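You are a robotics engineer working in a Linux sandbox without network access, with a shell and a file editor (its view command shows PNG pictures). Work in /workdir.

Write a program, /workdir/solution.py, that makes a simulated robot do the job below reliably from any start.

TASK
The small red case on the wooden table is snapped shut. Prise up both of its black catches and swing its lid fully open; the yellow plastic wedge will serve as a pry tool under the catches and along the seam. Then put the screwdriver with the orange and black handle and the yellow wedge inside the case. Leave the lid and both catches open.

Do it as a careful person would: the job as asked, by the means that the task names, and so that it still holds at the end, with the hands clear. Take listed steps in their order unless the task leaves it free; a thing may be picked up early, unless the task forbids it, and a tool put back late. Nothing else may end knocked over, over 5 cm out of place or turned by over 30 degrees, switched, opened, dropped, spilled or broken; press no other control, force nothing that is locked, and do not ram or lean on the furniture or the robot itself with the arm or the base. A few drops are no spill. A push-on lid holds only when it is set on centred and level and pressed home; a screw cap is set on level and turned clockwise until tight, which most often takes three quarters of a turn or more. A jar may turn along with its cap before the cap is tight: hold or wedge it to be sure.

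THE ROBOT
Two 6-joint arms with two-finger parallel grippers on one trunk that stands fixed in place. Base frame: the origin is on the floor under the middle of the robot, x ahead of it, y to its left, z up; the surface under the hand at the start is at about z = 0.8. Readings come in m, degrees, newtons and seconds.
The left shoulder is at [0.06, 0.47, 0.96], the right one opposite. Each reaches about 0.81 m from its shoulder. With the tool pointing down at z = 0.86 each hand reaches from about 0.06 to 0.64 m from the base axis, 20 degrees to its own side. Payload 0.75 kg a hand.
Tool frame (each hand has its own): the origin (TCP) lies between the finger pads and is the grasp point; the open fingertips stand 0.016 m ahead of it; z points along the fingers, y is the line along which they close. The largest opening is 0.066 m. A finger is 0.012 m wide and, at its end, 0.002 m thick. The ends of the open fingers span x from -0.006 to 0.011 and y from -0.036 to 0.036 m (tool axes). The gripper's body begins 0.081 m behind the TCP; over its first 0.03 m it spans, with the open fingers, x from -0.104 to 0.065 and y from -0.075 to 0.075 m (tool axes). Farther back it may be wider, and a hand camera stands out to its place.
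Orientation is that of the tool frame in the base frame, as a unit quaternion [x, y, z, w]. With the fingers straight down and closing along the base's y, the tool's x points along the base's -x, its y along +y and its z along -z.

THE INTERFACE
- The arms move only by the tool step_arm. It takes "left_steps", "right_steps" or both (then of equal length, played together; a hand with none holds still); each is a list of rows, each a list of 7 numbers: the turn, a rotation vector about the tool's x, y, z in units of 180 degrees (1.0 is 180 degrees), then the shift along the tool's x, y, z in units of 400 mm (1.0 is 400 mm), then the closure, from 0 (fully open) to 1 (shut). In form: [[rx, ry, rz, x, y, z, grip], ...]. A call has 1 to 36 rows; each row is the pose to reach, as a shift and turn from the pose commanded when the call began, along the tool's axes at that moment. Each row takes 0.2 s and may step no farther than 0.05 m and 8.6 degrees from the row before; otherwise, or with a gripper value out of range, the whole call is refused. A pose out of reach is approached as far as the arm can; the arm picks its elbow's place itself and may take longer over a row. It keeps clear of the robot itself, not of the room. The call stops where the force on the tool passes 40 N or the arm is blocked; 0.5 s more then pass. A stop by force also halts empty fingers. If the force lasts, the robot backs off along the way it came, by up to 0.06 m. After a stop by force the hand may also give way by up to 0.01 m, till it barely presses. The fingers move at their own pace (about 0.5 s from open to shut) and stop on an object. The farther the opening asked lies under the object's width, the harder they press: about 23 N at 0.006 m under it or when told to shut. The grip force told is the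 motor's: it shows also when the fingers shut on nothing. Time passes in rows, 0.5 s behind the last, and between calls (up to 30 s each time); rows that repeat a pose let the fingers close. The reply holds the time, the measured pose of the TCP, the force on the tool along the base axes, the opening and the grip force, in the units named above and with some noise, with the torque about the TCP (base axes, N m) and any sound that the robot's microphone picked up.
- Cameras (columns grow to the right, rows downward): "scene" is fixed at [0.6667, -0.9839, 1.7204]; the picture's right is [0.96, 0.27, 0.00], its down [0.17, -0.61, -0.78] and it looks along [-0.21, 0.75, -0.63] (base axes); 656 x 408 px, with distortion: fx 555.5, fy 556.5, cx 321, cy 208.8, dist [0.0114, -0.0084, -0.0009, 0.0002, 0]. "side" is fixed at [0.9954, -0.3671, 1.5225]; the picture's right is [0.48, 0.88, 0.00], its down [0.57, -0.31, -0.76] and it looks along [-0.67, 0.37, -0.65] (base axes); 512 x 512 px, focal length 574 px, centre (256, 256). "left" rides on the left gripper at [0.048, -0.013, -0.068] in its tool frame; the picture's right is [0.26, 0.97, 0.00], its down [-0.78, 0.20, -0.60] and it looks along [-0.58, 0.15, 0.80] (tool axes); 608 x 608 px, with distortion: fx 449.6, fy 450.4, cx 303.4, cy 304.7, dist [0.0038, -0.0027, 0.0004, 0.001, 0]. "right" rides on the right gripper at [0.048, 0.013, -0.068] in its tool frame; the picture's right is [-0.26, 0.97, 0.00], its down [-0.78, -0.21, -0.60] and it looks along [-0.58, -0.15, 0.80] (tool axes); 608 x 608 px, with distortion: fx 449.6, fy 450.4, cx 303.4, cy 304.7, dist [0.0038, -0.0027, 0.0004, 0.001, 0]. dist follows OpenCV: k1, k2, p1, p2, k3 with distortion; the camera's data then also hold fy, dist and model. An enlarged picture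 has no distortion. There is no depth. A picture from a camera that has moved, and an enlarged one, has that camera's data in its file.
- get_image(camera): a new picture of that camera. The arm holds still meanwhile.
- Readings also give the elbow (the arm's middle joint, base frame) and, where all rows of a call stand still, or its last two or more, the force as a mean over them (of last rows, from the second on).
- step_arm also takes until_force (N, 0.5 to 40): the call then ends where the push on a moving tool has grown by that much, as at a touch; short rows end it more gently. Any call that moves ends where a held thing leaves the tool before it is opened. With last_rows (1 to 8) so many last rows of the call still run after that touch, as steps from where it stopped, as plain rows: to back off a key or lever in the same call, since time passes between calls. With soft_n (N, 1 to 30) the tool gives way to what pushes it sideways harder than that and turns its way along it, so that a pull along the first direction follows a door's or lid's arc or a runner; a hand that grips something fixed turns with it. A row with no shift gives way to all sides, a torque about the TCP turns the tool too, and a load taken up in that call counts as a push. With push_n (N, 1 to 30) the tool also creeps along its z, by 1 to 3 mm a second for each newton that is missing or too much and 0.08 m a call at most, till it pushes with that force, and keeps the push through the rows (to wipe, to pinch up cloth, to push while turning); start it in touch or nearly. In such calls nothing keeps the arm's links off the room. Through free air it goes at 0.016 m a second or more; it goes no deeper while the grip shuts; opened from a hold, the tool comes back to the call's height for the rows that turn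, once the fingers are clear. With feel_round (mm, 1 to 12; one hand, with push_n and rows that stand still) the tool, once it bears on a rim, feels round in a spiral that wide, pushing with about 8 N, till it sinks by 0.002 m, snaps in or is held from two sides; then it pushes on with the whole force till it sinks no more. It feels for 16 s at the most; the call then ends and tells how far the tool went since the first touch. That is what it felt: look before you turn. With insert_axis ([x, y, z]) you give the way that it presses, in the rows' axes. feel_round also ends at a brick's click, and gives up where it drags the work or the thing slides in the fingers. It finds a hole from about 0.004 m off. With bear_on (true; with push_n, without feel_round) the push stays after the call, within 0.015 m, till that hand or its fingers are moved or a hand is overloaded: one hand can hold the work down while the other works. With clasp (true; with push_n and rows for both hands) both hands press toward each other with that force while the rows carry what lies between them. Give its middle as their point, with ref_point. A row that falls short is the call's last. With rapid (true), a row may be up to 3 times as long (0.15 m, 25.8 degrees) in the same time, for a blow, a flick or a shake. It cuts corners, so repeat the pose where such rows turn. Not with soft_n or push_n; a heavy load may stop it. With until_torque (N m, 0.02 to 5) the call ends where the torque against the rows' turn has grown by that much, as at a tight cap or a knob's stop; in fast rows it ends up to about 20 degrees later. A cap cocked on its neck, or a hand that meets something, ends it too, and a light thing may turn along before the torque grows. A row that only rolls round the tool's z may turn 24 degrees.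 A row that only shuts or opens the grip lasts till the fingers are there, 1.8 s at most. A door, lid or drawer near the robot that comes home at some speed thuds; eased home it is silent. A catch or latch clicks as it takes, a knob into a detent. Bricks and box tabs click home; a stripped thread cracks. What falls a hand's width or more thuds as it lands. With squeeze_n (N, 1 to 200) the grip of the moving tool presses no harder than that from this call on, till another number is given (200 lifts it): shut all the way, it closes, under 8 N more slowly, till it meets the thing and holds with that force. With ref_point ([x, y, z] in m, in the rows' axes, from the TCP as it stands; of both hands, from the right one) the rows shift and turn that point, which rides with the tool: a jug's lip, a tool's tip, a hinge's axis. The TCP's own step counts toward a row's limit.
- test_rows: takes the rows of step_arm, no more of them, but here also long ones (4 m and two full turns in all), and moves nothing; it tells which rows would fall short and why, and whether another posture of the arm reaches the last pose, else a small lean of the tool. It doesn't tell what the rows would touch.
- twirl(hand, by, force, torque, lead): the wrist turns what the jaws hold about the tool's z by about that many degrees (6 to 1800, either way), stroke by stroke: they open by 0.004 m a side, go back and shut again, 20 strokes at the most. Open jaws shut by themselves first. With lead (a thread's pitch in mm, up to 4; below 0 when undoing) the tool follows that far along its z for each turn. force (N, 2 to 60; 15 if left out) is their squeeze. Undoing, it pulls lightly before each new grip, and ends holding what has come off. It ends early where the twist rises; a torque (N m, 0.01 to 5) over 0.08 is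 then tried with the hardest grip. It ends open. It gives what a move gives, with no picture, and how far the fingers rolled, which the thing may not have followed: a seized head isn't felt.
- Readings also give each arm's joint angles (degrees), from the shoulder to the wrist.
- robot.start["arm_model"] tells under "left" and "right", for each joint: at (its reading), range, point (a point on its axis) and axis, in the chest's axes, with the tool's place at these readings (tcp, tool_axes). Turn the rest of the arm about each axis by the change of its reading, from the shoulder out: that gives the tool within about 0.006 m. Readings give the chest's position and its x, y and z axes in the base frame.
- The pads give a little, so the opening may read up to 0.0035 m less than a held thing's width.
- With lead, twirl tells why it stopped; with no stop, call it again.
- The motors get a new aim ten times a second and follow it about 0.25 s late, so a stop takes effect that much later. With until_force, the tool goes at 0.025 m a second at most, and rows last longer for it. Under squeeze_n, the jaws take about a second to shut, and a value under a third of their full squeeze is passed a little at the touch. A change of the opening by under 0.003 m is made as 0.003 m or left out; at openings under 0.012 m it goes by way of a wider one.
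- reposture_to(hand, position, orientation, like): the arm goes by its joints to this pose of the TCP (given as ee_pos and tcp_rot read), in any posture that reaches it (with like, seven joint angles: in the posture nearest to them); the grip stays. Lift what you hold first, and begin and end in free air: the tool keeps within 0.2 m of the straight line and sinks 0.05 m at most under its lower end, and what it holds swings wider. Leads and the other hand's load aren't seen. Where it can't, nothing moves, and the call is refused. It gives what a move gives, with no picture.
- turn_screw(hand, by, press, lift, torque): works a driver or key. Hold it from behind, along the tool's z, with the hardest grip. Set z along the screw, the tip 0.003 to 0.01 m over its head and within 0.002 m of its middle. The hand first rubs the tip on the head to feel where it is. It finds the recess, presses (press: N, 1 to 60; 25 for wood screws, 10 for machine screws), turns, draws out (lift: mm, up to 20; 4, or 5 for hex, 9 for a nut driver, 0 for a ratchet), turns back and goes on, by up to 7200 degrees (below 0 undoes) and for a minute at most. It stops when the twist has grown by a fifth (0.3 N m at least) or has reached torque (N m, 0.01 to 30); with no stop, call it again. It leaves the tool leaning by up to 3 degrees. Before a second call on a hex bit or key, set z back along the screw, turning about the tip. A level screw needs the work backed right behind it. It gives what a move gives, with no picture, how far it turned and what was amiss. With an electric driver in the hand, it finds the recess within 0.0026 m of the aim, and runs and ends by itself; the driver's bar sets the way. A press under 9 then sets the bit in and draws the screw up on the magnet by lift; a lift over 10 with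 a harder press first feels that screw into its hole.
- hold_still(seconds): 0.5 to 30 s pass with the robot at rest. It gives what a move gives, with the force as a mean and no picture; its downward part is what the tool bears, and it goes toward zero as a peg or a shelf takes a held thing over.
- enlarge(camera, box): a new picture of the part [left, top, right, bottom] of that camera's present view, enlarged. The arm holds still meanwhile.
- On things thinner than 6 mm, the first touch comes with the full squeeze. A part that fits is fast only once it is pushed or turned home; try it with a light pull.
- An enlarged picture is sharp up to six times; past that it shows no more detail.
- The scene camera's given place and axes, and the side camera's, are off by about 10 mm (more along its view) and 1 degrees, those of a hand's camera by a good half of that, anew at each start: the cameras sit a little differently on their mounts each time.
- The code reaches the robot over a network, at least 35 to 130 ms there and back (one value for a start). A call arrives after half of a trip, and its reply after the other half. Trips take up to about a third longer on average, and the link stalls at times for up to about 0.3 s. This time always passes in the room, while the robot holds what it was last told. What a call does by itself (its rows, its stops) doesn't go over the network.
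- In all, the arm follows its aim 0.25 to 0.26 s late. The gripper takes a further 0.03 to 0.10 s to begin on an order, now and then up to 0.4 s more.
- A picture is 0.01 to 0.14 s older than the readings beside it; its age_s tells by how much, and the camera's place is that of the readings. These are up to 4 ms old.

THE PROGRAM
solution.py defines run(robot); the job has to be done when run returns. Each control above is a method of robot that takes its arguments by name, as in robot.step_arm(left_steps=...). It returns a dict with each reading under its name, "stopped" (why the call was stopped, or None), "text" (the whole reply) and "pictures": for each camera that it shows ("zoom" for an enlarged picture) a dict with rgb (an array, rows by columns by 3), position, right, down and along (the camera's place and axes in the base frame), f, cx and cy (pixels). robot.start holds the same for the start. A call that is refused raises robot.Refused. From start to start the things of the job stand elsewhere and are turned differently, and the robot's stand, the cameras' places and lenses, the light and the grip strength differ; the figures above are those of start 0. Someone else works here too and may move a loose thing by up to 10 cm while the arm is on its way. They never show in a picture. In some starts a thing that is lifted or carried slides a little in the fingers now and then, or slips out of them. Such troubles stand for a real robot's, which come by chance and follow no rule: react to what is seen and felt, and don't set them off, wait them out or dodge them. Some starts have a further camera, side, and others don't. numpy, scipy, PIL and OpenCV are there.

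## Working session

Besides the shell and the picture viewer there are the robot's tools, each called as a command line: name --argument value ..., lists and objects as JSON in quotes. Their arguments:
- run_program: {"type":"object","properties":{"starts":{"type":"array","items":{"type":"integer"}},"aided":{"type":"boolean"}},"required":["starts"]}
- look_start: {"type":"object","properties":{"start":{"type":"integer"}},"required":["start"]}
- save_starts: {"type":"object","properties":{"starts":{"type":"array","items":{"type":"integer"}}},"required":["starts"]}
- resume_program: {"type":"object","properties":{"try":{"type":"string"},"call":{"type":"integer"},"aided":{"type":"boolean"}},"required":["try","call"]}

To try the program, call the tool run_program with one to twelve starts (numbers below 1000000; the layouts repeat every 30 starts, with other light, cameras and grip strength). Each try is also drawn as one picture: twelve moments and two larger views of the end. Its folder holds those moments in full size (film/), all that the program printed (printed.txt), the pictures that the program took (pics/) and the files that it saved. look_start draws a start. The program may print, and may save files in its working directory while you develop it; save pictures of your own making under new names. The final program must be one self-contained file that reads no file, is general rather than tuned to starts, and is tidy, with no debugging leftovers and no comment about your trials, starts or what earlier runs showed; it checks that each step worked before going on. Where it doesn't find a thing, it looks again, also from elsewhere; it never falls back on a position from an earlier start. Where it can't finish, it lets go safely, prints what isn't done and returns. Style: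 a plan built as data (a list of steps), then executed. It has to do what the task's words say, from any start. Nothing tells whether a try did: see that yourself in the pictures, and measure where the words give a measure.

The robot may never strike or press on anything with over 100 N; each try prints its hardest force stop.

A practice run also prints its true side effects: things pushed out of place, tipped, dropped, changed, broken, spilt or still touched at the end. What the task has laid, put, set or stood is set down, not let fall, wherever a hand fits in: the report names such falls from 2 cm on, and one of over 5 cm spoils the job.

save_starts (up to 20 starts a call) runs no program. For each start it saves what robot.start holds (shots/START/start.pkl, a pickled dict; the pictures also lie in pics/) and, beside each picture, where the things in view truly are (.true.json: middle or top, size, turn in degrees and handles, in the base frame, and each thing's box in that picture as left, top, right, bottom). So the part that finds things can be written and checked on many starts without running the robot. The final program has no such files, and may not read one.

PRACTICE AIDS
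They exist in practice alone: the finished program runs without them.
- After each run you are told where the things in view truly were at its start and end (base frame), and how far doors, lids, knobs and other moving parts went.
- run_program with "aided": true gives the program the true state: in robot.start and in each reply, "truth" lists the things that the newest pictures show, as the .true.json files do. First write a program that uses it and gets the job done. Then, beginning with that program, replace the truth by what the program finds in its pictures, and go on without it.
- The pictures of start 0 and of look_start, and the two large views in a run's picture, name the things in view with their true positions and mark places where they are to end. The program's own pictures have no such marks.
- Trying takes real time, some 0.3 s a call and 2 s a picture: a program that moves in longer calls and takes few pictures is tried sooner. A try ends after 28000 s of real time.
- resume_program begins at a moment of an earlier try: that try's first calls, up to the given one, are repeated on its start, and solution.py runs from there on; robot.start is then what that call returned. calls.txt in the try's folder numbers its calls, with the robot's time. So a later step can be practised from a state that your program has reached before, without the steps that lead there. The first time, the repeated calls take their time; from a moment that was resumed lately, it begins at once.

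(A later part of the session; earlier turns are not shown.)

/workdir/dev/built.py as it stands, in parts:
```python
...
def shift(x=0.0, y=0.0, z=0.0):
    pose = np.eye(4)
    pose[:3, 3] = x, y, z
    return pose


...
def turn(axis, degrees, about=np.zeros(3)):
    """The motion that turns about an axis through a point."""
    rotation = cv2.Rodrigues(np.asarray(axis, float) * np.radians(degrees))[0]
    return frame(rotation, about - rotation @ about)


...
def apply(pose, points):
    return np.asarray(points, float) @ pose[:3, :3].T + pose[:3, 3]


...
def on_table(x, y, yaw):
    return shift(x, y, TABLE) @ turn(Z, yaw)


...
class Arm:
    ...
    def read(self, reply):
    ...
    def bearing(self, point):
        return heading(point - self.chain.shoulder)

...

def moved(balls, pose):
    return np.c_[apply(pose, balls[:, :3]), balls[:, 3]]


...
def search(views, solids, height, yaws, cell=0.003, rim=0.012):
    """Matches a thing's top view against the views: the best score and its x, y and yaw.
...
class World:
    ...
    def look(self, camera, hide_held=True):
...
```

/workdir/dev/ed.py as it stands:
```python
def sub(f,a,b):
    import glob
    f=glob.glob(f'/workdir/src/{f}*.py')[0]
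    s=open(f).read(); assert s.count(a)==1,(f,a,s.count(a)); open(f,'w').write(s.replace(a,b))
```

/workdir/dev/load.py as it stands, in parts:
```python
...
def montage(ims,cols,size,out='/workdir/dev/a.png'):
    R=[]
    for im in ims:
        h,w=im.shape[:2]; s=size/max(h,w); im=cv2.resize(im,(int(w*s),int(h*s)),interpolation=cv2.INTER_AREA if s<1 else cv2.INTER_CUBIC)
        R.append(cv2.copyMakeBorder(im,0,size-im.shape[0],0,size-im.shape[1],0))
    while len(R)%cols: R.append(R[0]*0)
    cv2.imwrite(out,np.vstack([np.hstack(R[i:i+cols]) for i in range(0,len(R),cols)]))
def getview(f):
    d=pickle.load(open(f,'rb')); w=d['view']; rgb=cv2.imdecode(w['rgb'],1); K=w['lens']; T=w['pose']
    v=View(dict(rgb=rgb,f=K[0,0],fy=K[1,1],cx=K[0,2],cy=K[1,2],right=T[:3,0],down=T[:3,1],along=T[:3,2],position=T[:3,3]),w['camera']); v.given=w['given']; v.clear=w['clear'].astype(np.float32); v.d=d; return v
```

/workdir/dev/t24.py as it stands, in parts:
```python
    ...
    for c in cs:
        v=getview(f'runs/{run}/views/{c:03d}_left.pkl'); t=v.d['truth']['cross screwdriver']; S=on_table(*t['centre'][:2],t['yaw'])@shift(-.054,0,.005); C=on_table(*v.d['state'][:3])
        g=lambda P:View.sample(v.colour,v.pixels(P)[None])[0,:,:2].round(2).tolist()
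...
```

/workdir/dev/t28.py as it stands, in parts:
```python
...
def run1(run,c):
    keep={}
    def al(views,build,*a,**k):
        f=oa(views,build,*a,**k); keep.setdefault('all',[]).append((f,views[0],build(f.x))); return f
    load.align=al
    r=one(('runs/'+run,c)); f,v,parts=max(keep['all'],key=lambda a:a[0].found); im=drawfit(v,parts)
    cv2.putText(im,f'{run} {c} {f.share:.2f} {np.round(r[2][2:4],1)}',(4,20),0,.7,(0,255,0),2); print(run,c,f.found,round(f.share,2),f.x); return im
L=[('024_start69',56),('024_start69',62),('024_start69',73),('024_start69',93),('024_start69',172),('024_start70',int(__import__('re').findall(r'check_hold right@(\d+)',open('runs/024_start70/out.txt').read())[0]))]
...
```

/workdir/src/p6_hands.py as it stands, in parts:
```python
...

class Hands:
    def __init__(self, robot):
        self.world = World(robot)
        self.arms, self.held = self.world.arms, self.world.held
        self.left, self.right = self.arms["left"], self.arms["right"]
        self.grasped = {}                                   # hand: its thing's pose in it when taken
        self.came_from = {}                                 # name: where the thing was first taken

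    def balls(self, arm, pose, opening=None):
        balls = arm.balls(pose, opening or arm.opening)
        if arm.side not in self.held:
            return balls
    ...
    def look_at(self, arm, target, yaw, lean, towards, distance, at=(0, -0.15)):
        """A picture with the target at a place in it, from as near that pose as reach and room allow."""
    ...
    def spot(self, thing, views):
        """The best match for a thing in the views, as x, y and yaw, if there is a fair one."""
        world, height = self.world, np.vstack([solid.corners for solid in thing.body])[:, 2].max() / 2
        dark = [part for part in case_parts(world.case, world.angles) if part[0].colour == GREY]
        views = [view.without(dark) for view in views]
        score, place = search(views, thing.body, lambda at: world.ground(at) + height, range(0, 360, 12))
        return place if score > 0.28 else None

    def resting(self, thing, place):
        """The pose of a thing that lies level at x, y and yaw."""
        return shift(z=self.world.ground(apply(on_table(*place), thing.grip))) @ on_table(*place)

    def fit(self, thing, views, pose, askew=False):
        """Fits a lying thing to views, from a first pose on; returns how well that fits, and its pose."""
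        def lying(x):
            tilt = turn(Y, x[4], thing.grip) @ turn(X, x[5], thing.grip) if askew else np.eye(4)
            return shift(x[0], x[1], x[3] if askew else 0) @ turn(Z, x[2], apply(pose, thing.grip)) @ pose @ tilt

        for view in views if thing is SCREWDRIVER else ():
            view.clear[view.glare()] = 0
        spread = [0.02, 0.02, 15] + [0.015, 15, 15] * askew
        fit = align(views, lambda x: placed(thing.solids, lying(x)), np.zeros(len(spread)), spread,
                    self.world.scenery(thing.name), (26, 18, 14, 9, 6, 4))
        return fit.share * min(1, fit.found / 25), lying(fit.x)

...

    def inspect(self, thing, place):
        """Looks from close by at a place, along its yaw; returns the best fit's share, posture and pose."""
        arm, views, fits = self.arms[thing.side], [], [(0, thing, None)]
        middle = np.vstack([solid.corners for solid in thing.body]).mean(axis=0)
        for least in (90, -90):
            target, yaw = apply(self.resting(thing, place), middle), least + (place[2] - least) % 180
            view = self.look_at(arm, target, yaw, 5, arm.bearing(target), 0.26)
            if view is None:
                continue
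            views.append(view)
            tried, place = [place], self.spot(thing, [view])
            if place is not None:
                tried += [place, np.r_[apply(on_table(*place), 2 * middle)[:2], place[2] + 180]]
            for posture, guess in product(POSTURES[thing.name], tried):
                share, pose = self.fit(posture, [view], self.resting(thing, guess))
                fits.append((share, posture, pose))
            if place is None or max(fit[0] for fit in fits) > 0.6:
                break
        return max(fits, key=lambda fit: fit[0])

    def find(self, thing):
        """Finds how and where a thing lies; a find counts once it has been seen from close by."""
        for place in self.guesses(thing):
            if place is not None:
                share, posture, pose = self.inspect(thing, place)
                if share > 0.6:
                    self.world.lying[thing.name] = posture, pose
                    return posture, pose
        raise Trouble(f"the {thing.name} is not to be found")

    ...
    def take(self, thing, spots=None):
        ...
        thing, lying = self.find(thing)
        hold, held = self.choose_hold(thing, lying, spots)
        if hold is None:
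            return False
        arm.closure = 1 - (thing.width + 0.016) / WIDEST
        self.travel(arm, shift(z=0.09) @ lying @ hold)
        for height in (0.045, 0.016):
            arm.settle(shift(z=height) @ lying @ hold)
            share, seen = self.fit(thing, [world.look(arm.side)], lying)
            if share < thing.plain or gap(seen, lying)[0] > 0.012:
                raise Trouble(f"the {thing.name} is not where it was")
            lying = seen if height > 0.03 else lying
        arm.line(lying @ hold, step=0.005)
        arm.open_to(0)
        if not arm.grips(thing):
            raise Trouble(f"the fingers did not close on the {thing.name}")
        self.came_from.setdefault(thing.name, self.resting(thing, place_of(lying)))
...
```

```bash
cd /workdir && for s in 120 126 123 124 129 131 133 136 139; do echo "#### $s"; awk '/== step 7/{p=1} /== step 8/{p=0} p' runs/027_start$s/out.txt | grep -B0 -A7 "check_hold right" | grep -v "sight_case\|learn" | awk '/check_hold/{buf=""} {buf=buf"\n"$0} / n4[0-9] | n3[6-9] /{print buf; exit}' | cut -c1-190; done; cat > dev/t36.py <<'EOF'
from load import *
import re
for run in sorted(glob.glob('runs/02[4-9]_*')+glob.glob('runs/03*')):
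    try: L=open(run+'/out.txt').read()
    except: continue
    m=re.search(r'== step 7.*?(== step 8|== end)',L,re.S)
    if not m: continue
    for c in re.findall(r'check_hold right@(\d+)',m[0]):
        try: a=pickle.load(open(f'{run}/views/{int(c)+1:03d}_scene.pkl','rb')); b=pickle.load(open(f'{run}/views/{int(c):03d}_right.pkl','rb'))
        except: continue
        if 'right' not in a['held']: continue
        T=a['tools']['right']@a['held']['right']; t=b['truth']['tile wedge']; cs=b['truth']['bit case']['centre']
        print(run[5:],c,'est-true',((apply(T,[-.04,0,.007])-t['centre'])*1000).round(1),'tilt est',round(np.degrees(np.arccos(T[2,2])),1),'true',t['tilt'],'case est-true',((a['state'][:2]+[.0017,0]-cs[:2])*1000).round(1),'held z',round(a['held']['right'][2,3]*1000,1))
EOF
python dev/t36.py | tail -24
```

```text
#### 120

    fit#63 check_hold right@122 found 95 share 0.99 x [-0.001  0.001 -0.007  5.674 -0.036]
  [124] t282 r n3 to [ 0.334 -0.038  0.854] err [ 0.3 -0.1  0.6] dq [-0.1  0.1 -0.3  0.3  0.4  0.1] F [2. 4. 5.] op20.7 L80.0 R80.0 lid0 case[0.513, -0.02] -90.0 
  [125] t283 r n2 to [ 0.348 -0.038  0.854] err [ 0.6 -0.3  0.9] dq [-0.1 -0.1  0.   0.  -0.  -0. ] F [ -9. -14.   2.] op20.7 L80.0 R80.0 lid0 case[0.513, -0.02] -90.0 
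  [126] t285 r n4 to [ 0.364 -0.038  0.854] err [-2.1  1.4 -0.7] dq [ 0.3  0.1 -0.  -0.1  0.1  0.4] F [-11. -16.   0.] op20.7 L80.0 R80.0 lid0 case[0.514, -0.02] -90.0 
  [128] t296 r n44 to [ 0.637 -0.106  1.009] err [-0.8 -0.6  4. ] dq [ 0.1 -0.4 -0.   0.8  0.3 -1. ] F [-16. -12.   2.] op19.8 L80.0 R80.0 lid43.7 case[0.707, -0.03] -51.0 
#### 126

    fit#62 check_hold right@145 found 61 share 0.79 x [ 0.     0.001 -0.008  4.382  0.371]
  [147] t342 r n3 to [ 0.294 -0.007  0.854] err [ 0.7 -0.3  0.8] dq [-0.2 -0.1  0.   0.3 -0.  -0.5] F [1. 4. 6.] op20.5 L80.0 R80.0 lid0 case[0.47, 0.009] -90.0 
  [148] t344 r n2 to [ 0.308 -0.007  0.854] err [ 0.1  0.4 -0. ] dq [ 0.   0.2 -0.3 -0.1  0.3  0.3] F [ -7. -18.   0.] op20.5 L80.0 R80.0 lid0 case[0.47, 0.009] -90.0 
  [149] t346 r n4 to [ 0.324 -0.007  0.854] err [-4.2  0.2  0.4] dq [ 0.4 -0.2  0.2  0.3  0.3  0.2] F [-10. -17.   2.] op20.5 L80.0 R80.0 lid0 case[0.47, 0.009] -90.0 
  [151] t356 r n44 to [ 0.589 -0.084  1.02 ] err [-1.5 -0.2  1.4] dq [ 0.1 -0.4  0.5 -0.5 -0.2  0.5] F [-14. -12.  -0.] op20.9 L80.0 R80.0 lid0 case[0.641, 0.008] -56.0 {'heard': 'thud'}
#### 123

    fit#59 check_hold right@136 found 85 share 0.94 x [ 0.001 -0.     0.001  0.197  0.126]
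  [138] t309 r n3 to [ 0.294 -0.074  0.846] err [2.  0.7 0.1] dq [-0.2  0.2 -0.4  0.1  0.1 -0.1] F [2. 3. 6.] op20.7 L80.0 R80.0 lid0 case[0.47, -0.059] -90.0 
  [139] t311 r n2 to [ 0.308 -0.074  0.846] err [-0.5  0.4 -0.5] dq [ 0.1  0.2 -0.2  0.1  0.2  0.2] F [ -7. -14.   1.] op20.7 L80.0 R80.0 lid0 case[0.47, -0.059] -90.0 
  [140] t313 r n5 to [ 0.324 -0.074  0.846] err [-2.5  0.7 -0.5] dq [ 0.2  0.1 -0.1  0.4  0.3  0. ] F [-10. -15.   1.] op20.7 L80.0 R80.0 lid0 case[0.47, -0.059] -90.0 
  [142] t323 r n44 to [ 0.593 -0.141  1.016] err [-1.   0.3  2.5] dq [-0.1 -0.4  0.1  1.  -0.2 -0.7] F [-16. -11.  -0.] op20.7 L80.0 R80.0 lid105.0 case[0.475, -0.059] -90.0 
#### 124

    fit#52 check_hold right@124 found 65 share 0.89 x [-0.001  0.    -0.006  4.352 -0.024]
  [126] t309 r n3 to [ 0.293 -0.124  0.853] err [-0.5 -0.9  1. ] dq [-0.  -0.2 -0.   0.2  0.4 -0.4] F [2. 3. 6.] op21.1 L80.0 R80.0 lid0 case[0.47, -0.111] -91.0 
  [127] t310 r n2 to [ 0.307 -0.124  0.853] err [-0.8 -0.1 -1. ] dq [ 0.1  0.1  0.  -0.1  0.   0.2] F [ -7. -12.   3.] op21.1 L80.0 R80.0 lid0 case[0.47, -0.111] -91.0 
  [128] t312 r n5 to [ 0.323 -0.124  0.853] err [-2.   2.  -0.6] dq [ 0.3  0.2 -0.2  0.3  0.1  0. ] F [ -9. -12.   2.] op21.1 L80.0 R80.0 lid0 case[0.47, -0.111] -91.0 
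  [130] t323 r n44 to [ 0.588 -0.192  1.02 ] err [-1.2  2.3  3.1] dq [ 0.2 -0.3 -0.  -0.  -0.2  0.1] F [-16.  -9.   0.] op21.1 L80.0 R80.0 lid105.0 case[0.473, -0.112] -90.0 
#### 129

    fit#52 check_hold right@116 found 64 share 0.91 x [ 0.001 -0.    -0.002  1.726  0.074]
  [118] t285 r n3 to [ 0.283 -0.038  0.85 ] err [-0.2 -0.8 -0. ] dq [-0.1 -0.2  0.4  0.1 -0.3  0.1] F [2. 4. 6.] op20.9 L80.0 R80.0 lid0 case[0.457, -0.02] -90.0 
  [119] t286 r n2 to [ 0.297 -0.037  0.85 ] err [-1.2 -0.5  0.6] dq [ 0.2 -0.3  0.4 -0.4 -0.1  0.7] F [ -9. -17.   1.] op20.9 L80.0 R80.0 lid0 case[0.457, -0.02] -90.0 
  [120] t288 r n5 to [ 0.313 -0.037  0.85 ] err [-1.9  0.3 -0.1] dq [ 0.3 -0.1  0.1 -0.1  0.1  0.5] F [-10. -17.   1.] op20.9 L80.0 R80.0 lid0 case[0.457, -0.02] -90.0 
  [122] t299 r n44 to [ 0.581 -0.103  1.018] err [-0.3  0.6  1.2] dq [ 0.1 -0.  -0.3  0.4  0.2 -0.1] F [-17. -13.  -3.] op20.9 L80.0 R80.0 lid105.0 case[0.459, -0.02] -90.0 
#### 131

    fit#51 check_hold right@110 found 61 share 1.00 x [-0.    -0.     0.     1.279 -0.032]
  [112] t248 r n3 to [0.354 0.016 0.847] err [-0.3 -0.2  1. ] dq [-0.  -0.3  0.3  0.1 -0.2  0. ] F [2. 4. 6.] op20.8 L80.0 R80.0 lid0 case[0.519, 0.028] -90.0 
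  [113] t249 r n2 to [0.368 0.016 0.847] err [-0.3 -0.2  0.6] dq [ 0.1 -0.4  0.6 -0.2 -0.5  0.1] F [-11. -21.  -0.] op20.8 L80.0 R80.0 lid0 case[0.519, 0.028] -90.0 
  [114] t251 r n5 to [0.384 0.016 0.847] err [-3.3  0.7 -0. ] dq [ 0.3 -0.1  0.2  0.   0.2  0.2] F [-12. -20.   1.] op20.8 L80.0 R80.0 lid0 case[0.519, 0.028] -90.0 
  [116] t262 r n44 to [ 0.661 -0.06   1.008] err [-1.7  2.9  4.5] dq [ 0.3 -0.2 -0.2 -0.7  0.1  0.5] F [-13. -13.   6.] op20.8 L80.0 R80.0 lid105.0 case[0.525, 0.026] -88.0 
#### 133

    fit#66 check_hold right@143 found 50 share 0.89 x [-0.004 -0.     0.     3.106  0.076]
  [145] t322 r n3 to [ 0.333 -0.034  0.848] err [0.5 1.  0.1] dq [-0.2  0.1 -0.3  0.6  0.  -0.4] F [2. 3. 6.] op21.0 L80.0 R80.0 lid0 case[0.511, -0.019] -90.0 
  [146] t323 r n2 to [ 0.347 -0.034  0.848] err [-0.6 -0.  -0.7] dq [ 0.1  0.1 -0.  -0.1  0.1  0.2] F [ -9. -17.   1.] op21.0 L80.0 R80.0 lid0 case[0.511, -0.019] -90.0 
  [147] t325 r n5 to [ 0.363 -0.034  0.848] err [-3.9  1.4  0.2] dq [ 0.5  0.  -0.1  0.   0.5  0.2] F [-13. -17.   1.] op21.0 L80.0 R80.0 lid0 case[0.511, -0.019] -90.0 
  [149] t336 r n44 to [ 0.633 -0.109  1.015] err [-2.   0.6  1.2] dq [ 0.2 -0.4  0.6 -1.5 -0.1  1.6] F [-15. -12.   3.] op21.0 L80.0 R80.0 lid105.0 case[0.516, -0.02] -89.0 
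#### 136

    fit#50 check_hold right@115 found 75 share 0.93 x [ 0.001 -0.001  0.     1.765 -0.079]
  [117] t282 r n3 to [ 0.356 -0.034  0.847] err [ 0.5 -0.1  0.3] dq [-0.2  0.  -0.2  0.5  0.2 -0.4] F [2. 3. 5.] op20.8 L80.0 R80.0 lid0 case[0.52, -0.019] -91.0 
  [118] t283 r n2 to [ 0.37  -0.034  0.847] err [-0.6 -0.2 -0.1] dq [ 0.1  0.  -0.  -0.1  0.2  0.3] F [ -9. -16.   1.] op20.8 L80.0 R80.0 lid0 case[0.52, -0.019] -91.0 
  [119] t285 r n5 to [ 0.386 -0.034  0.847] err [-2.8  1.6 -0.8] dq [ 0.4  0.2 -0.1 -0.   0.2  0.5] F [-12. -17.   0.] op20.8 L80.0 R80.0 lid0 case[0.52, -0.019] -91.0 
  [121] t296 r n44 to [ 0.662 -0.107  1.007] err [-2.5  3.2  3.9] dq [ 0.4 -0.3  0.  -0.3  0.3  0.4] F [-16.  -9.   4.] op20.8 L80.0 R80.0 lid105.0 case[0.525, -0.02] -89.0 
#### 139

    fit#73 check_hold right@164 found 65 share 0.94 x [-0.     0.     0.001  0.165  0.205]
  [166] t376 r n3 to [ 0.246 -0.085  0.846] err [ 0.9  0.  -0.7] dq [-0.   0.1 -0.1 -0.2 -0.1 -0.1] F [0. 2. 5.] op20.7 L79.5 R80.0 lid0 case[0.422, -0.07] -90.0 
  [167] t377 r n2 to [ 0.26  -0.085  0.846] err [ 0.5 -0.  -0.3] dq [-0.1  0.1 -0.1  0.2 -0.   0.1] F [ -5. -13.   2.] op20.7 L79.5 R80.0 lid0 case[0.422, -0.07] -90.0 
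  [168] t379 r n4 to [ 0.276 -0.086  0.846] err [-3.4  1.3 -0.9] dq [ 0.4  0.1 -0.1  0.2  0.1  0.4] F [ -9. -14.   2.] op20.7 L79.5 R80.0 lid0 case[0.423, -0.07] -90.0 
  [170] t389 r n44 to [ 0.544 -0.156  1.017] err [-1.9  2.6  1. ] dq [ 0.3 -0.1  0.   0.  -0.1  0. ] F [-14. -10.  -0.] op20.7 L79.7 R80.0 lid105.0 case[0.427, -0.07] -90.0 
024_start63 143 est-true [-1.8  0.7 -0.5] tilt est 14.1 true 14 case est-true [-2.   0.1] held z 17.7
024_start65 116 est-true [0.9 0.2 0.6] tilt est 14.8 true 14 case est-true [0.9 1. ] held z 18.1
024_start67 120 est-true [-9.1  2.4 -0.9] tilt est 13.8 true 13 case est-true [-8.8  1.1] held z 17.3
024_start68 120 est-true [-0.2  0.3 -1.4] tilt est 13.0 true 13 case est-true [ 1.6 -1.7] held z 18.5
024_start69 123 est-true [ 3.6 -2.2  1.7] tilt est 17.1 true 19 case est-true [ 3.3 -3.4] held z 21.9
024_start70 118 est-true [-1.8 -3.6 -1.9] tilt est 14.6 true 14 case est-true [-0.2 -6. ] held z 17.2
024_start71 121 est-true [ 6.8  3.2 -2. ] tilt est 12.8 true 12 case est-true [6.1 3.4] held z 17.2
024_start72 121 est-true [0.  2.6 0.7] tilt est 14.7 true 15 case est-true [0.  1.5] held z 18.5
024_start74 120 est-true [-1.3  3.3  1. ] tilt est 14.3 true 15 case est-true [-0.1  2.8] held z 20.7
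024_start75 124 est-true [-0.5 -1.   3.2] tilt est 8.9 true 12 case est-true [ 2.7 -5. ] held z 24.1
024_start77 120 est-true [1.3 1.1 0.2] tilt est 14.7 true 14 case est-true [1.6 0.1] held z 17.6
024_start78 124 est-true [-3.6 -1.7  0.2] tilt est 13.3 true 13 case est-true [-3.  -4.4] held z 18.6
026_start108 120 est-true [-6.7 -0.4  6. ] tilt est 10.0 true 16 case est-true [-3.4 -3.7] held z 23.5
026_start96 124 est-true [ 0.5 -1.1 -1. ] tilt est 11.6 true 11 case est-true [ 0.9 -1.2] held z 20.2
026_start97 121 est-true [-10.9   2.7   5.1] tilt est 33.1 true 23 case est-true [-6.9  2.2] held z 6.7
027_start120 122 est-true [-2.9 -1.9  0.3] tilt est 10.0 true 11 case est-true [-1.9 -3.1] held z 27.8
027_start123 136 est-true [-2.8  1.2  7.5] tilt est 14.3 true 174 case est-true [-0.3 -0.7] held z 15.9
027_start124 124 est-true [-1.5  3.4 -0.2] tilt est 13.2 true 15 case est-true [-0.1  1.1] held z 26.1
027_start126 145 est-true [-1.9 -0.3  7.4] tilt est 11.0 true 178 case est-true [ 1.9 -0.6] held z 27.7
027_start129 116 est-true [ 1.8 -1.4  2.2] tilt est 12.8 true 15 case est-true [ 2.3 -2.7] held z 20.4
027_start131 110 est-true [ 6.7  4.  -0.2] tilt est 12.7 true 14 case est-true [8.6 2.7] held z 17.2
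027_start133 143 est-true [-9.9 -1.1  6.3] tilt est 11.6 true 176 case est-true [-6.4 -2.8] held z 18.7
027_start136 115 est-true [ 9.4 -0.5  0.5] tilt est 13.0 true 14 case est-true [10.6 -2.3] held z 17.5
027_start139 164 est-true [-7.5  1.3  7.1] tilt est 14.6 true 173 case est-true [-1.9 -2.7] held z 15.3
```

```bash
cd /workdir && python - <<'EOF'
import glob,re,pickle,numpy as np
for run in sorted(glob.glob('runs/02[2-7]_*')):
    try: L=open(run+'/out.txt').read().split('\n'); T=open(run+'/texts.txt').read()
    except: continue
    for i,l in enumerate(L):
        if l.startswith('!!') and ('not in the fingers' in l or 'left the' in l or 'slip' in l or 'leaves' in l or 'no longer' in l):
            c=int(re.search(r'call (\d+)',l)[1])
            blocks=re.findall(r'--- (\d+) step_arm (.*?)\n(.*?)(?=\n--- |\Z)',T,re.S)
            side='left' if 'screwdriver' in l.split(':')[-2]+l.split('[')[0].split(':')[-1] and 'wedge' not in l else 'right'
            prev=None
            for n,a,b in blocks:
                if int(n)>c: break
                ops={s:float(re.search(s+r'_opening: ([-\d.e]+)',b)[1]) for s in('left','right')}
                if prev and int(n)>c-25:
                    for s in ops:
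                        if ops[s]<.012<prev[s]<.035: print(run[5:],n,s,re.search(s+r'_ee_pos: (.*)',b)[1],a[:16],a.split(',')[-1],'|',l[12:100])
                prev=ops
EOF
grep -h "^!!" runs/02[346]_*/out.txt | sed 's/call [0-9]*: //; s/\[.*//' | cut -c1-150 | sort | uniq -c | sort -rn | head -20
```

```text
023_start32 108 right [0.5061, -0.3201, 1.0468] {'right_steps':   24)} |  Could not prise up the left catch: stopped in row 13 (right hand): the held thing left 
023_start46 117 right [0.3628, -0.4628, 1.0892] {'right_steps':   20)} |  Could not prise up the left catch: stopped in row 17 (right hand): the held thing left 
023_start49 124 right [0.2421, -0.0711, 0.8531] {'right_steps':   7)} |  Could not swing the lid open: stopped in row 5 (right hand): the held thing left the to
024_start63 118 right [0.4396, -0.2589, 0.9441] {'right_steps':   33)} |  Could not swing the lid open: stopped in row 15 (right hand): the held thing left the t
024_start75 151 left [0.4969, 0.2471, 0.9038] {'left_steps': (  8)} |  Could not put the screwdriver inside: stopped in row 6 (left hand): the held thing left
024_start75 151 left [0.4969, 0.2471, 0.9038] {'left_steps': (  8)} |  Could not put the screwdriver inside: stopped in row 6 (left hand): the held thing left
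024_start75 169 left [0.5084, 0.2426, 0.8491] {'left_steps': (  6)} |  Could not put the screwdriver inside: stopped in row 6 (left hand): the held thing left
026_start97 130 right [0.4294, -0.4367, 0.9154] {'right_steps':   21)} |  Could not swing the lid open: stopped in row 17 (right hand): the held thing left the t
      8 !! Could not put the screwdriver inside: the screwdriver is not where it was 
      5 !! Could not swing the lid open: the lid is out of reach 
      4 !! Could not swing the lid open: the wedge is not to be found 
      2 !! Could not put the screwdriver inside: stopped in row 6 (left hand): the held thing left the tool; the commanded pose is now the measured one 
      1 !! Could not swing the lid open: stopped in row 5 (right hand): the held thing left the tool; the commanded pose is now the measured one 
      1 !! Could not swing the lid open: stopped in row 17 (right hand): the held thing left the tool; the commanded pose is now the measured one 
      1 !! Could not swing the lid open: stopped in row 15 (right hand): the held thing left the tool; the commanded pose is now the measured one 
      1 !! Could not put the screwdriver inside: there is no place for the screwdriver 
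      1 !! Could not put the screwdriver inside: the screwdriver cannot be brought into the case 
      1 !! Could not prise up the left catch: stopped in row 17 (right hand): the held thing left the tool; the commanded pose is now the measured one 
      1 !! Could not prise up the left catch: stopped in row 13 (right hand): the held thing left the tool; the commanded pose is now the measured one 
```

```bash
cd /workdir && python - <<'EOF'
import glob,pickle,cv2,numpy as np,re,sys
sys.path.insert(0,'dev')
from load import *
ims=[]
for run,side,name,after in (('125','right','tile wedge',95),('128','right','tile wedge',100),('128','right','tile wedge',150),('129','left','cross screwdriver',148),('133','left','cross screwdriver',219),('136','left','cross screwdriver',227),('139','left','cross screwdriver',210),('139','right','tile wedge',299)):
    L=open(f'runs/027_start{run}/out.txt').read()
    c=[int(x) for x in re.findall(rf'fit {side}@(\d+)',L) if int(x)>after][0]
    v=getview(f'runs/027_start{run}/views/{c:03d}_{side}.pkl'); im=v.rgb[:,:,::-1].copy(); cv2.putText(im,f'{run} {c}',(5,25),0,.9,(0,255,0),2); ims.append(im)
    t=v.d['truth'][name]; print(run,c,t['centre'],t['yaw'],t['tilt'],t['foot_top_z'],v.d['state'][:3],re.findall(rf'fit {side}@{c} found \d+ share (\S+)',L))
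montage(ims,4,400)
EOF
```

```text
125 100 [0.553, 0.031, 0.873] 117.0 0 [0.866, 0.88] [0.467 0.043 0.605] ['1.00', '1.00', '0.54', '0.58', '0.57', '0.59']
128 108 [0.353, -0.068, 0.86] 0.0 32 [0.833, 0.888] [ 0.468  0.007 -0.217] ['0.00', '0.00', '0.00', '0.00', '0.00', '0.00']
128 158 [0.353, -0.069, 0.861] -2.0 32 [0.833, 0.888] [ 0.468  0.007 -0.217] ['0.56', '0.58', '0.43', '0.44', '0.45', '0.25']
129 157 [0.415, 0.075, 0.848] -95.0 18 [0.801, 0.895] [ 0.46  -0.023  0.662] ['0.12', '0.23', '0.44']
133 235 [0.435, 0.122, 0.808] -162.0 157 [0.776, 0.84] [ 0.507 -0.023  0.407] ['0.73', '0.73', '0.29']
136 237 [0.605, -0.015, 0.818] -81.0 79 [0.792, 0.843] [ 0.533 -0.023  0.907] ['0.61', '0.61', '0.32']
139 221 [0.482, -0.07, 0.817] -83.0 101 [0.791, 0.844] [ 0.423 -0.074 -0.166] ['0.22', '0.65', '0.24']
139 309 [0.237, -0.2, 0.801] 16.0 171 [0.788, 0.814] [ 0.423 -0.074 -0.04 ] ['0.67', '0.66', '0.67', '0.42', '0.50', '0.42']
```

View /workdir/dev/a.png

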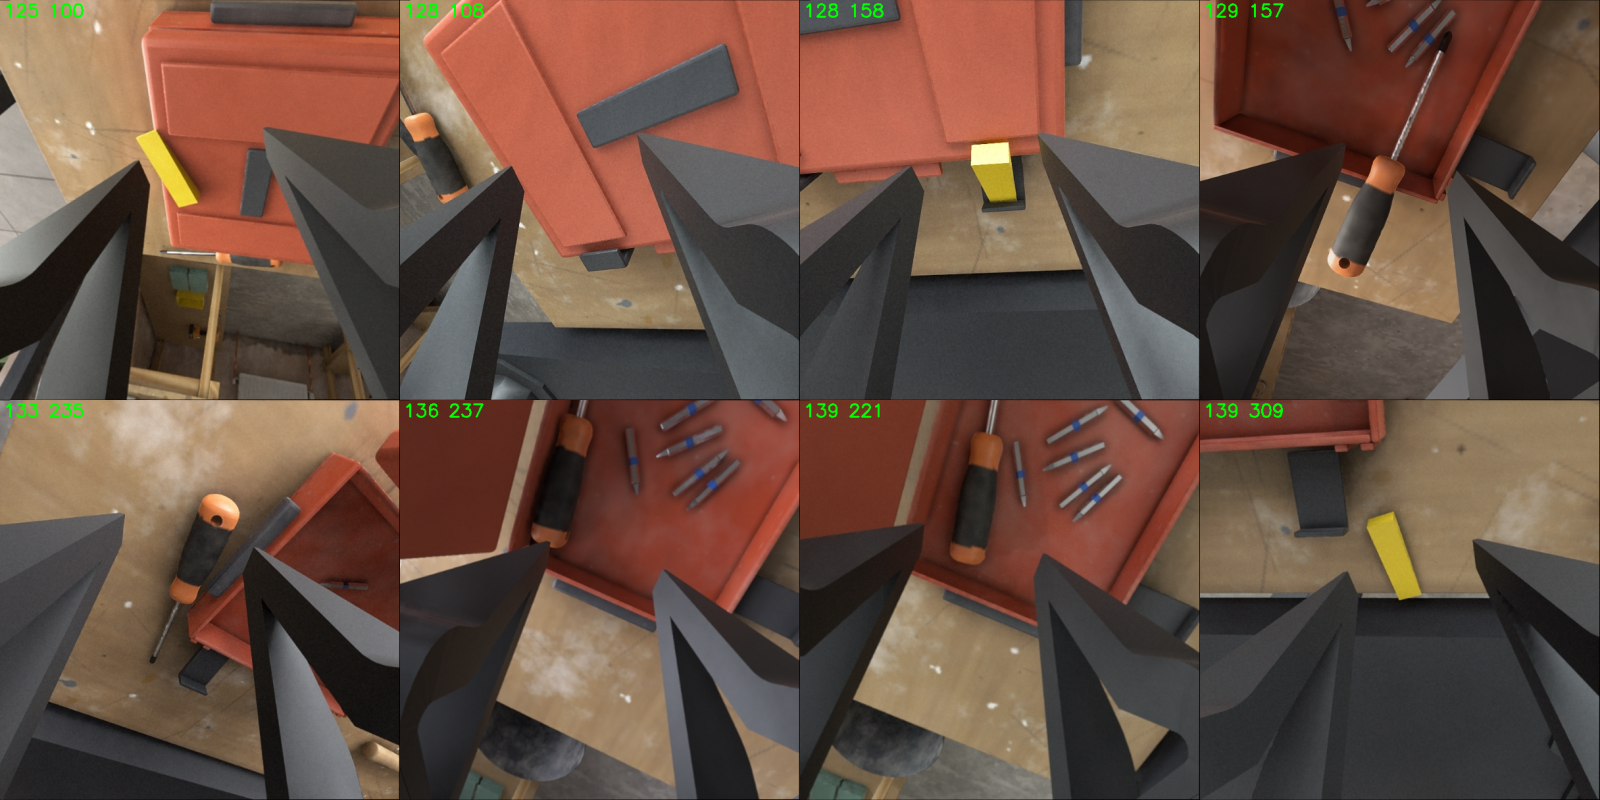

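```bash
cd /workdir && python - <<'EOF'
import sys; sys.path.insert(0,'dev')
from ed import sub
s=open('src/p6_hands.py').read()
a=s.index('    def inspect('); b=s.index('    def find(')
s=s[:a]+'''    def fit_askew(self, thing, sightings):
        """Fits a thing that may lean on something to two views, each with the thing's place in it."""
        views, places = zip(*sightings)
        eyes = np.array([view.pose[:3, 3] for view in views])
        rays = np.array([apply(self.resting(thing, place), middle_of(thing)) for place in places]) - eyes
        lengths = np.linalg.lstsq(np.c_[rays[0], -rays[1]], eyes[1] - eyes[0], rcond=None)[0]
        middle, fits = (eyes + lengths[:, None] * rays).mean(axis=0), []
        for posture, flip, pitch in product(POSTURES[thing.name], (0, 180), (0, 25, -25)):
            pose = shift(*middle) @ turn(Z, places[0][2] + flip) @ turn(Y, pitch) @ shift(*-middle_of(posture))
            fits.append(self.fit(posture, views, pose, askew=True))
        return max(fits, key=lambda fit: fit.share)

    def inspect(self, thing, place):
        """Looks at a place from close by, along its yaw, and if in doubt from the other end as well."""
        arm, sightings, best = self.arms[thing.side], [], Find(0, thing, None)
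        for least in (90, -90):
            target, yaw = apply(self.resting(thing, place), middle_of(thing)), least + (place[2] - least) % 180
            view = self.look_at(arm, target, yaw, 5, arm.bearing(target), 0.26)
            if view is None:
                continue
            tried, place = [place], self.spot(thing, [view])
            if place is not None:
                sightings.append((view, place))
                tried += [place, np.r_[apply(on_table(*place), 2 * middle_of(thing))[:2], place[2] + 180]]
            fits = [self.fit(posture, [view], self.resting(thing, guess))
                    for posture, guess in product(POSTURES[thing.name], tried)]
            best = max(best, *fits, key=lambda fit: fit.share)
            if place is None or best.share > thing.plain + 0.35:
                return best
        askew = self.fit_askew(thing, sightings) if len(sightings) == 2 else best
        return askew if askew.share > best.share + 0.1 else best

'''+s[b:]
open('src/p6_hands.py','w').write(s)
sub('p6','''        """Fits a lying thing to views, from a first pose on; returns how well that fits, and its pose."""''','''        """Fits a lying thing to views, from a first pose on."""''')
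sub('p6','''        return fit.share * min(1, fit.found / 25), lying(fit.x)''','''        return Find(fit.share * min(1, fit.found / 25), thing, lying(fit.x))''')
sub('p6','''            share, seen = self.fit(thing, [world.look(arm.side)], lying)''','''            share, _, seen = self.fit(thing, [world.look(arm.side)], lying)''')
sub('p6','''

class Hands:
''','''
Find = namedtuple("Find", "share thing pose")               # how well a thing fits the pictures, and where


class Hands:
    """Finds, takes, carries and lays down things, each with the hand on its side."""

''')
sub('p3','''def moved(balls, pose):''','''def middle_of(thing):
    corners = np.vstack([solid.corners for solid in thing.body])
    return (corners.min(axis=0) + corners.max(axis=0)) / 2


def moved(balls, pose):''')
sub('p6','''        world, height = self.world, np.vstack([solid.corners for solid in thing.body])[:, 2].max() / 2
''','''        world, height = self.world, middle_of(thing)[2]
''')
EOF
grep -n "search \['right'\]\|search \['scene'\]\|^!!" runs/027_start128/out.txt | sed -n 5,32p | cut -c1-110; grep -o "fit right@[0-9]*" runs/027_start128/out.txt | uniq -c | tr '\n' ' '; echo;  grep -o "fit left@[0-9]*" runs/027_start129/out.txt | uniq -c | head -12| tr '\n' ' '
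```

```text
87:    search ['scene'] 1 0.86 [ 0.471 -0.242 48.   ]
89:    search ['right'] 1 0.87 [  0.417  -0.305 228.   ]
136:!! call 99: Could not prise up the right catch: test drop ['attempt:1439', 'open_catch:1321', 'line:294']
141:    search ['scene'] 1 0.38 [0.513 0.139 0.   ]
143:    search ['right'] 1 0.43 [0.522 0.157 0.   ]
151:    search ['right'] 1 0.28 [  0.387   0.127 168.   ]
155:    search ['right'] 1 0.45 [  0.324  -0.038 228.   ]
157:    search ['right'] 1 0.28 [  0.339   0.133 120.   ]
165:    search ['right'] 1 0.56 [  0.402  -0.14  324.   ]
175:    search ['right'] 1 0.51 [  0.303  -0.059 228.   ]
183:    search ['right'] 1 0.43 [  0.345  -0.056 168.   ]
196:!! call 133: Could not prise up the right catch: the fingers did not close on the wedge ['attempt:1439', '
202:    search ['right'] 1 0.39 [ 0.372 -0.035 24.   ]
213:!! call 148: Could not prise up the right catch: the wedge is not where it was ['attempt:1439', 'open_catc
219:    search ['right'] 1 0.42 [ 0.375 -0.035 24.   ]
227:    search ['right'] 1 0.49 [  0.402  -0.074 348.   ]
234:    search ['scene'] 1 0.38 [0.513 0.139 0.   ]
236:    search ['right'] 1 0.43 [0.522 0.157 0.   ]
244:    search ['right'] 1 0.27 [  0.387   0.127 168.   ]
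248:    search ['right'] 1 0.43 [ 0.378  0.019 48.   ]
250:    search ['right'] 1 0.28 [ 0.354 -0.05  36.   ]
254:    search ['right'] 1 0.26 [ 0.57  -0.278 12.   ]
256:    search ['right'] 1 0.29 [ 0.369  0.142 96.   ]
258:    search ['right'] 1 0.53 [  0.429   0.409 240.   ]
266:    search ['right'] 1 0.41 [ 0.477  0.043 84.   ]
268:    search ['right'] 1 0.4 [ 0.471  0.049 84.   ]
276:    search ['right'] 1 0.44 [ 0.549  0.469 12.   ]
284:    search ['right'] 1 0.24 [ 0.42  -0.203 84.   ]
      6 fit right@41       1 fit right@44       1 fit right@46       6 fit right@60       1 fit right@63       1 fit right@65       6 fit right@108       2 fit right@110       6 fit right@114       6 fit right@117       6 fit right@124       6 fit right@126       1 fit right@129       1 fit right@131       6 fit right@144       1 fit right@148       6 fit right@158       6 fit right@160       6 fit right@163       2 fit right@165       2 fit right@169       6 fit right@175       6 fit right@180       6 fit right@182       6 fit right@196       6 fit right@198       6 fit right@202       6 fit right@204       6 fit right@210       6 fit right@215       6 fit right@217       6 fit right@231       6 fit right@233       6 fit right@238       6 fit right@240       6 fit right@246       6 fit right@252       6 fit right@258       6 fit right@261       1 fit right@264       6 fit right@273       6 fit right@275       6 fit right@278       6 fit right@280       6 fit right@284       6 fit right@286       1 fit right@289 
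      3 fit left@37       3 fit left@132       1 fit left@135       1 fit left@137       3 fit left@157       3 fit left@159       3 fit left@163       3 fit left@165       1 fit left@170       3 fit left@177       3 fit left@179       3 fit left@195 
```

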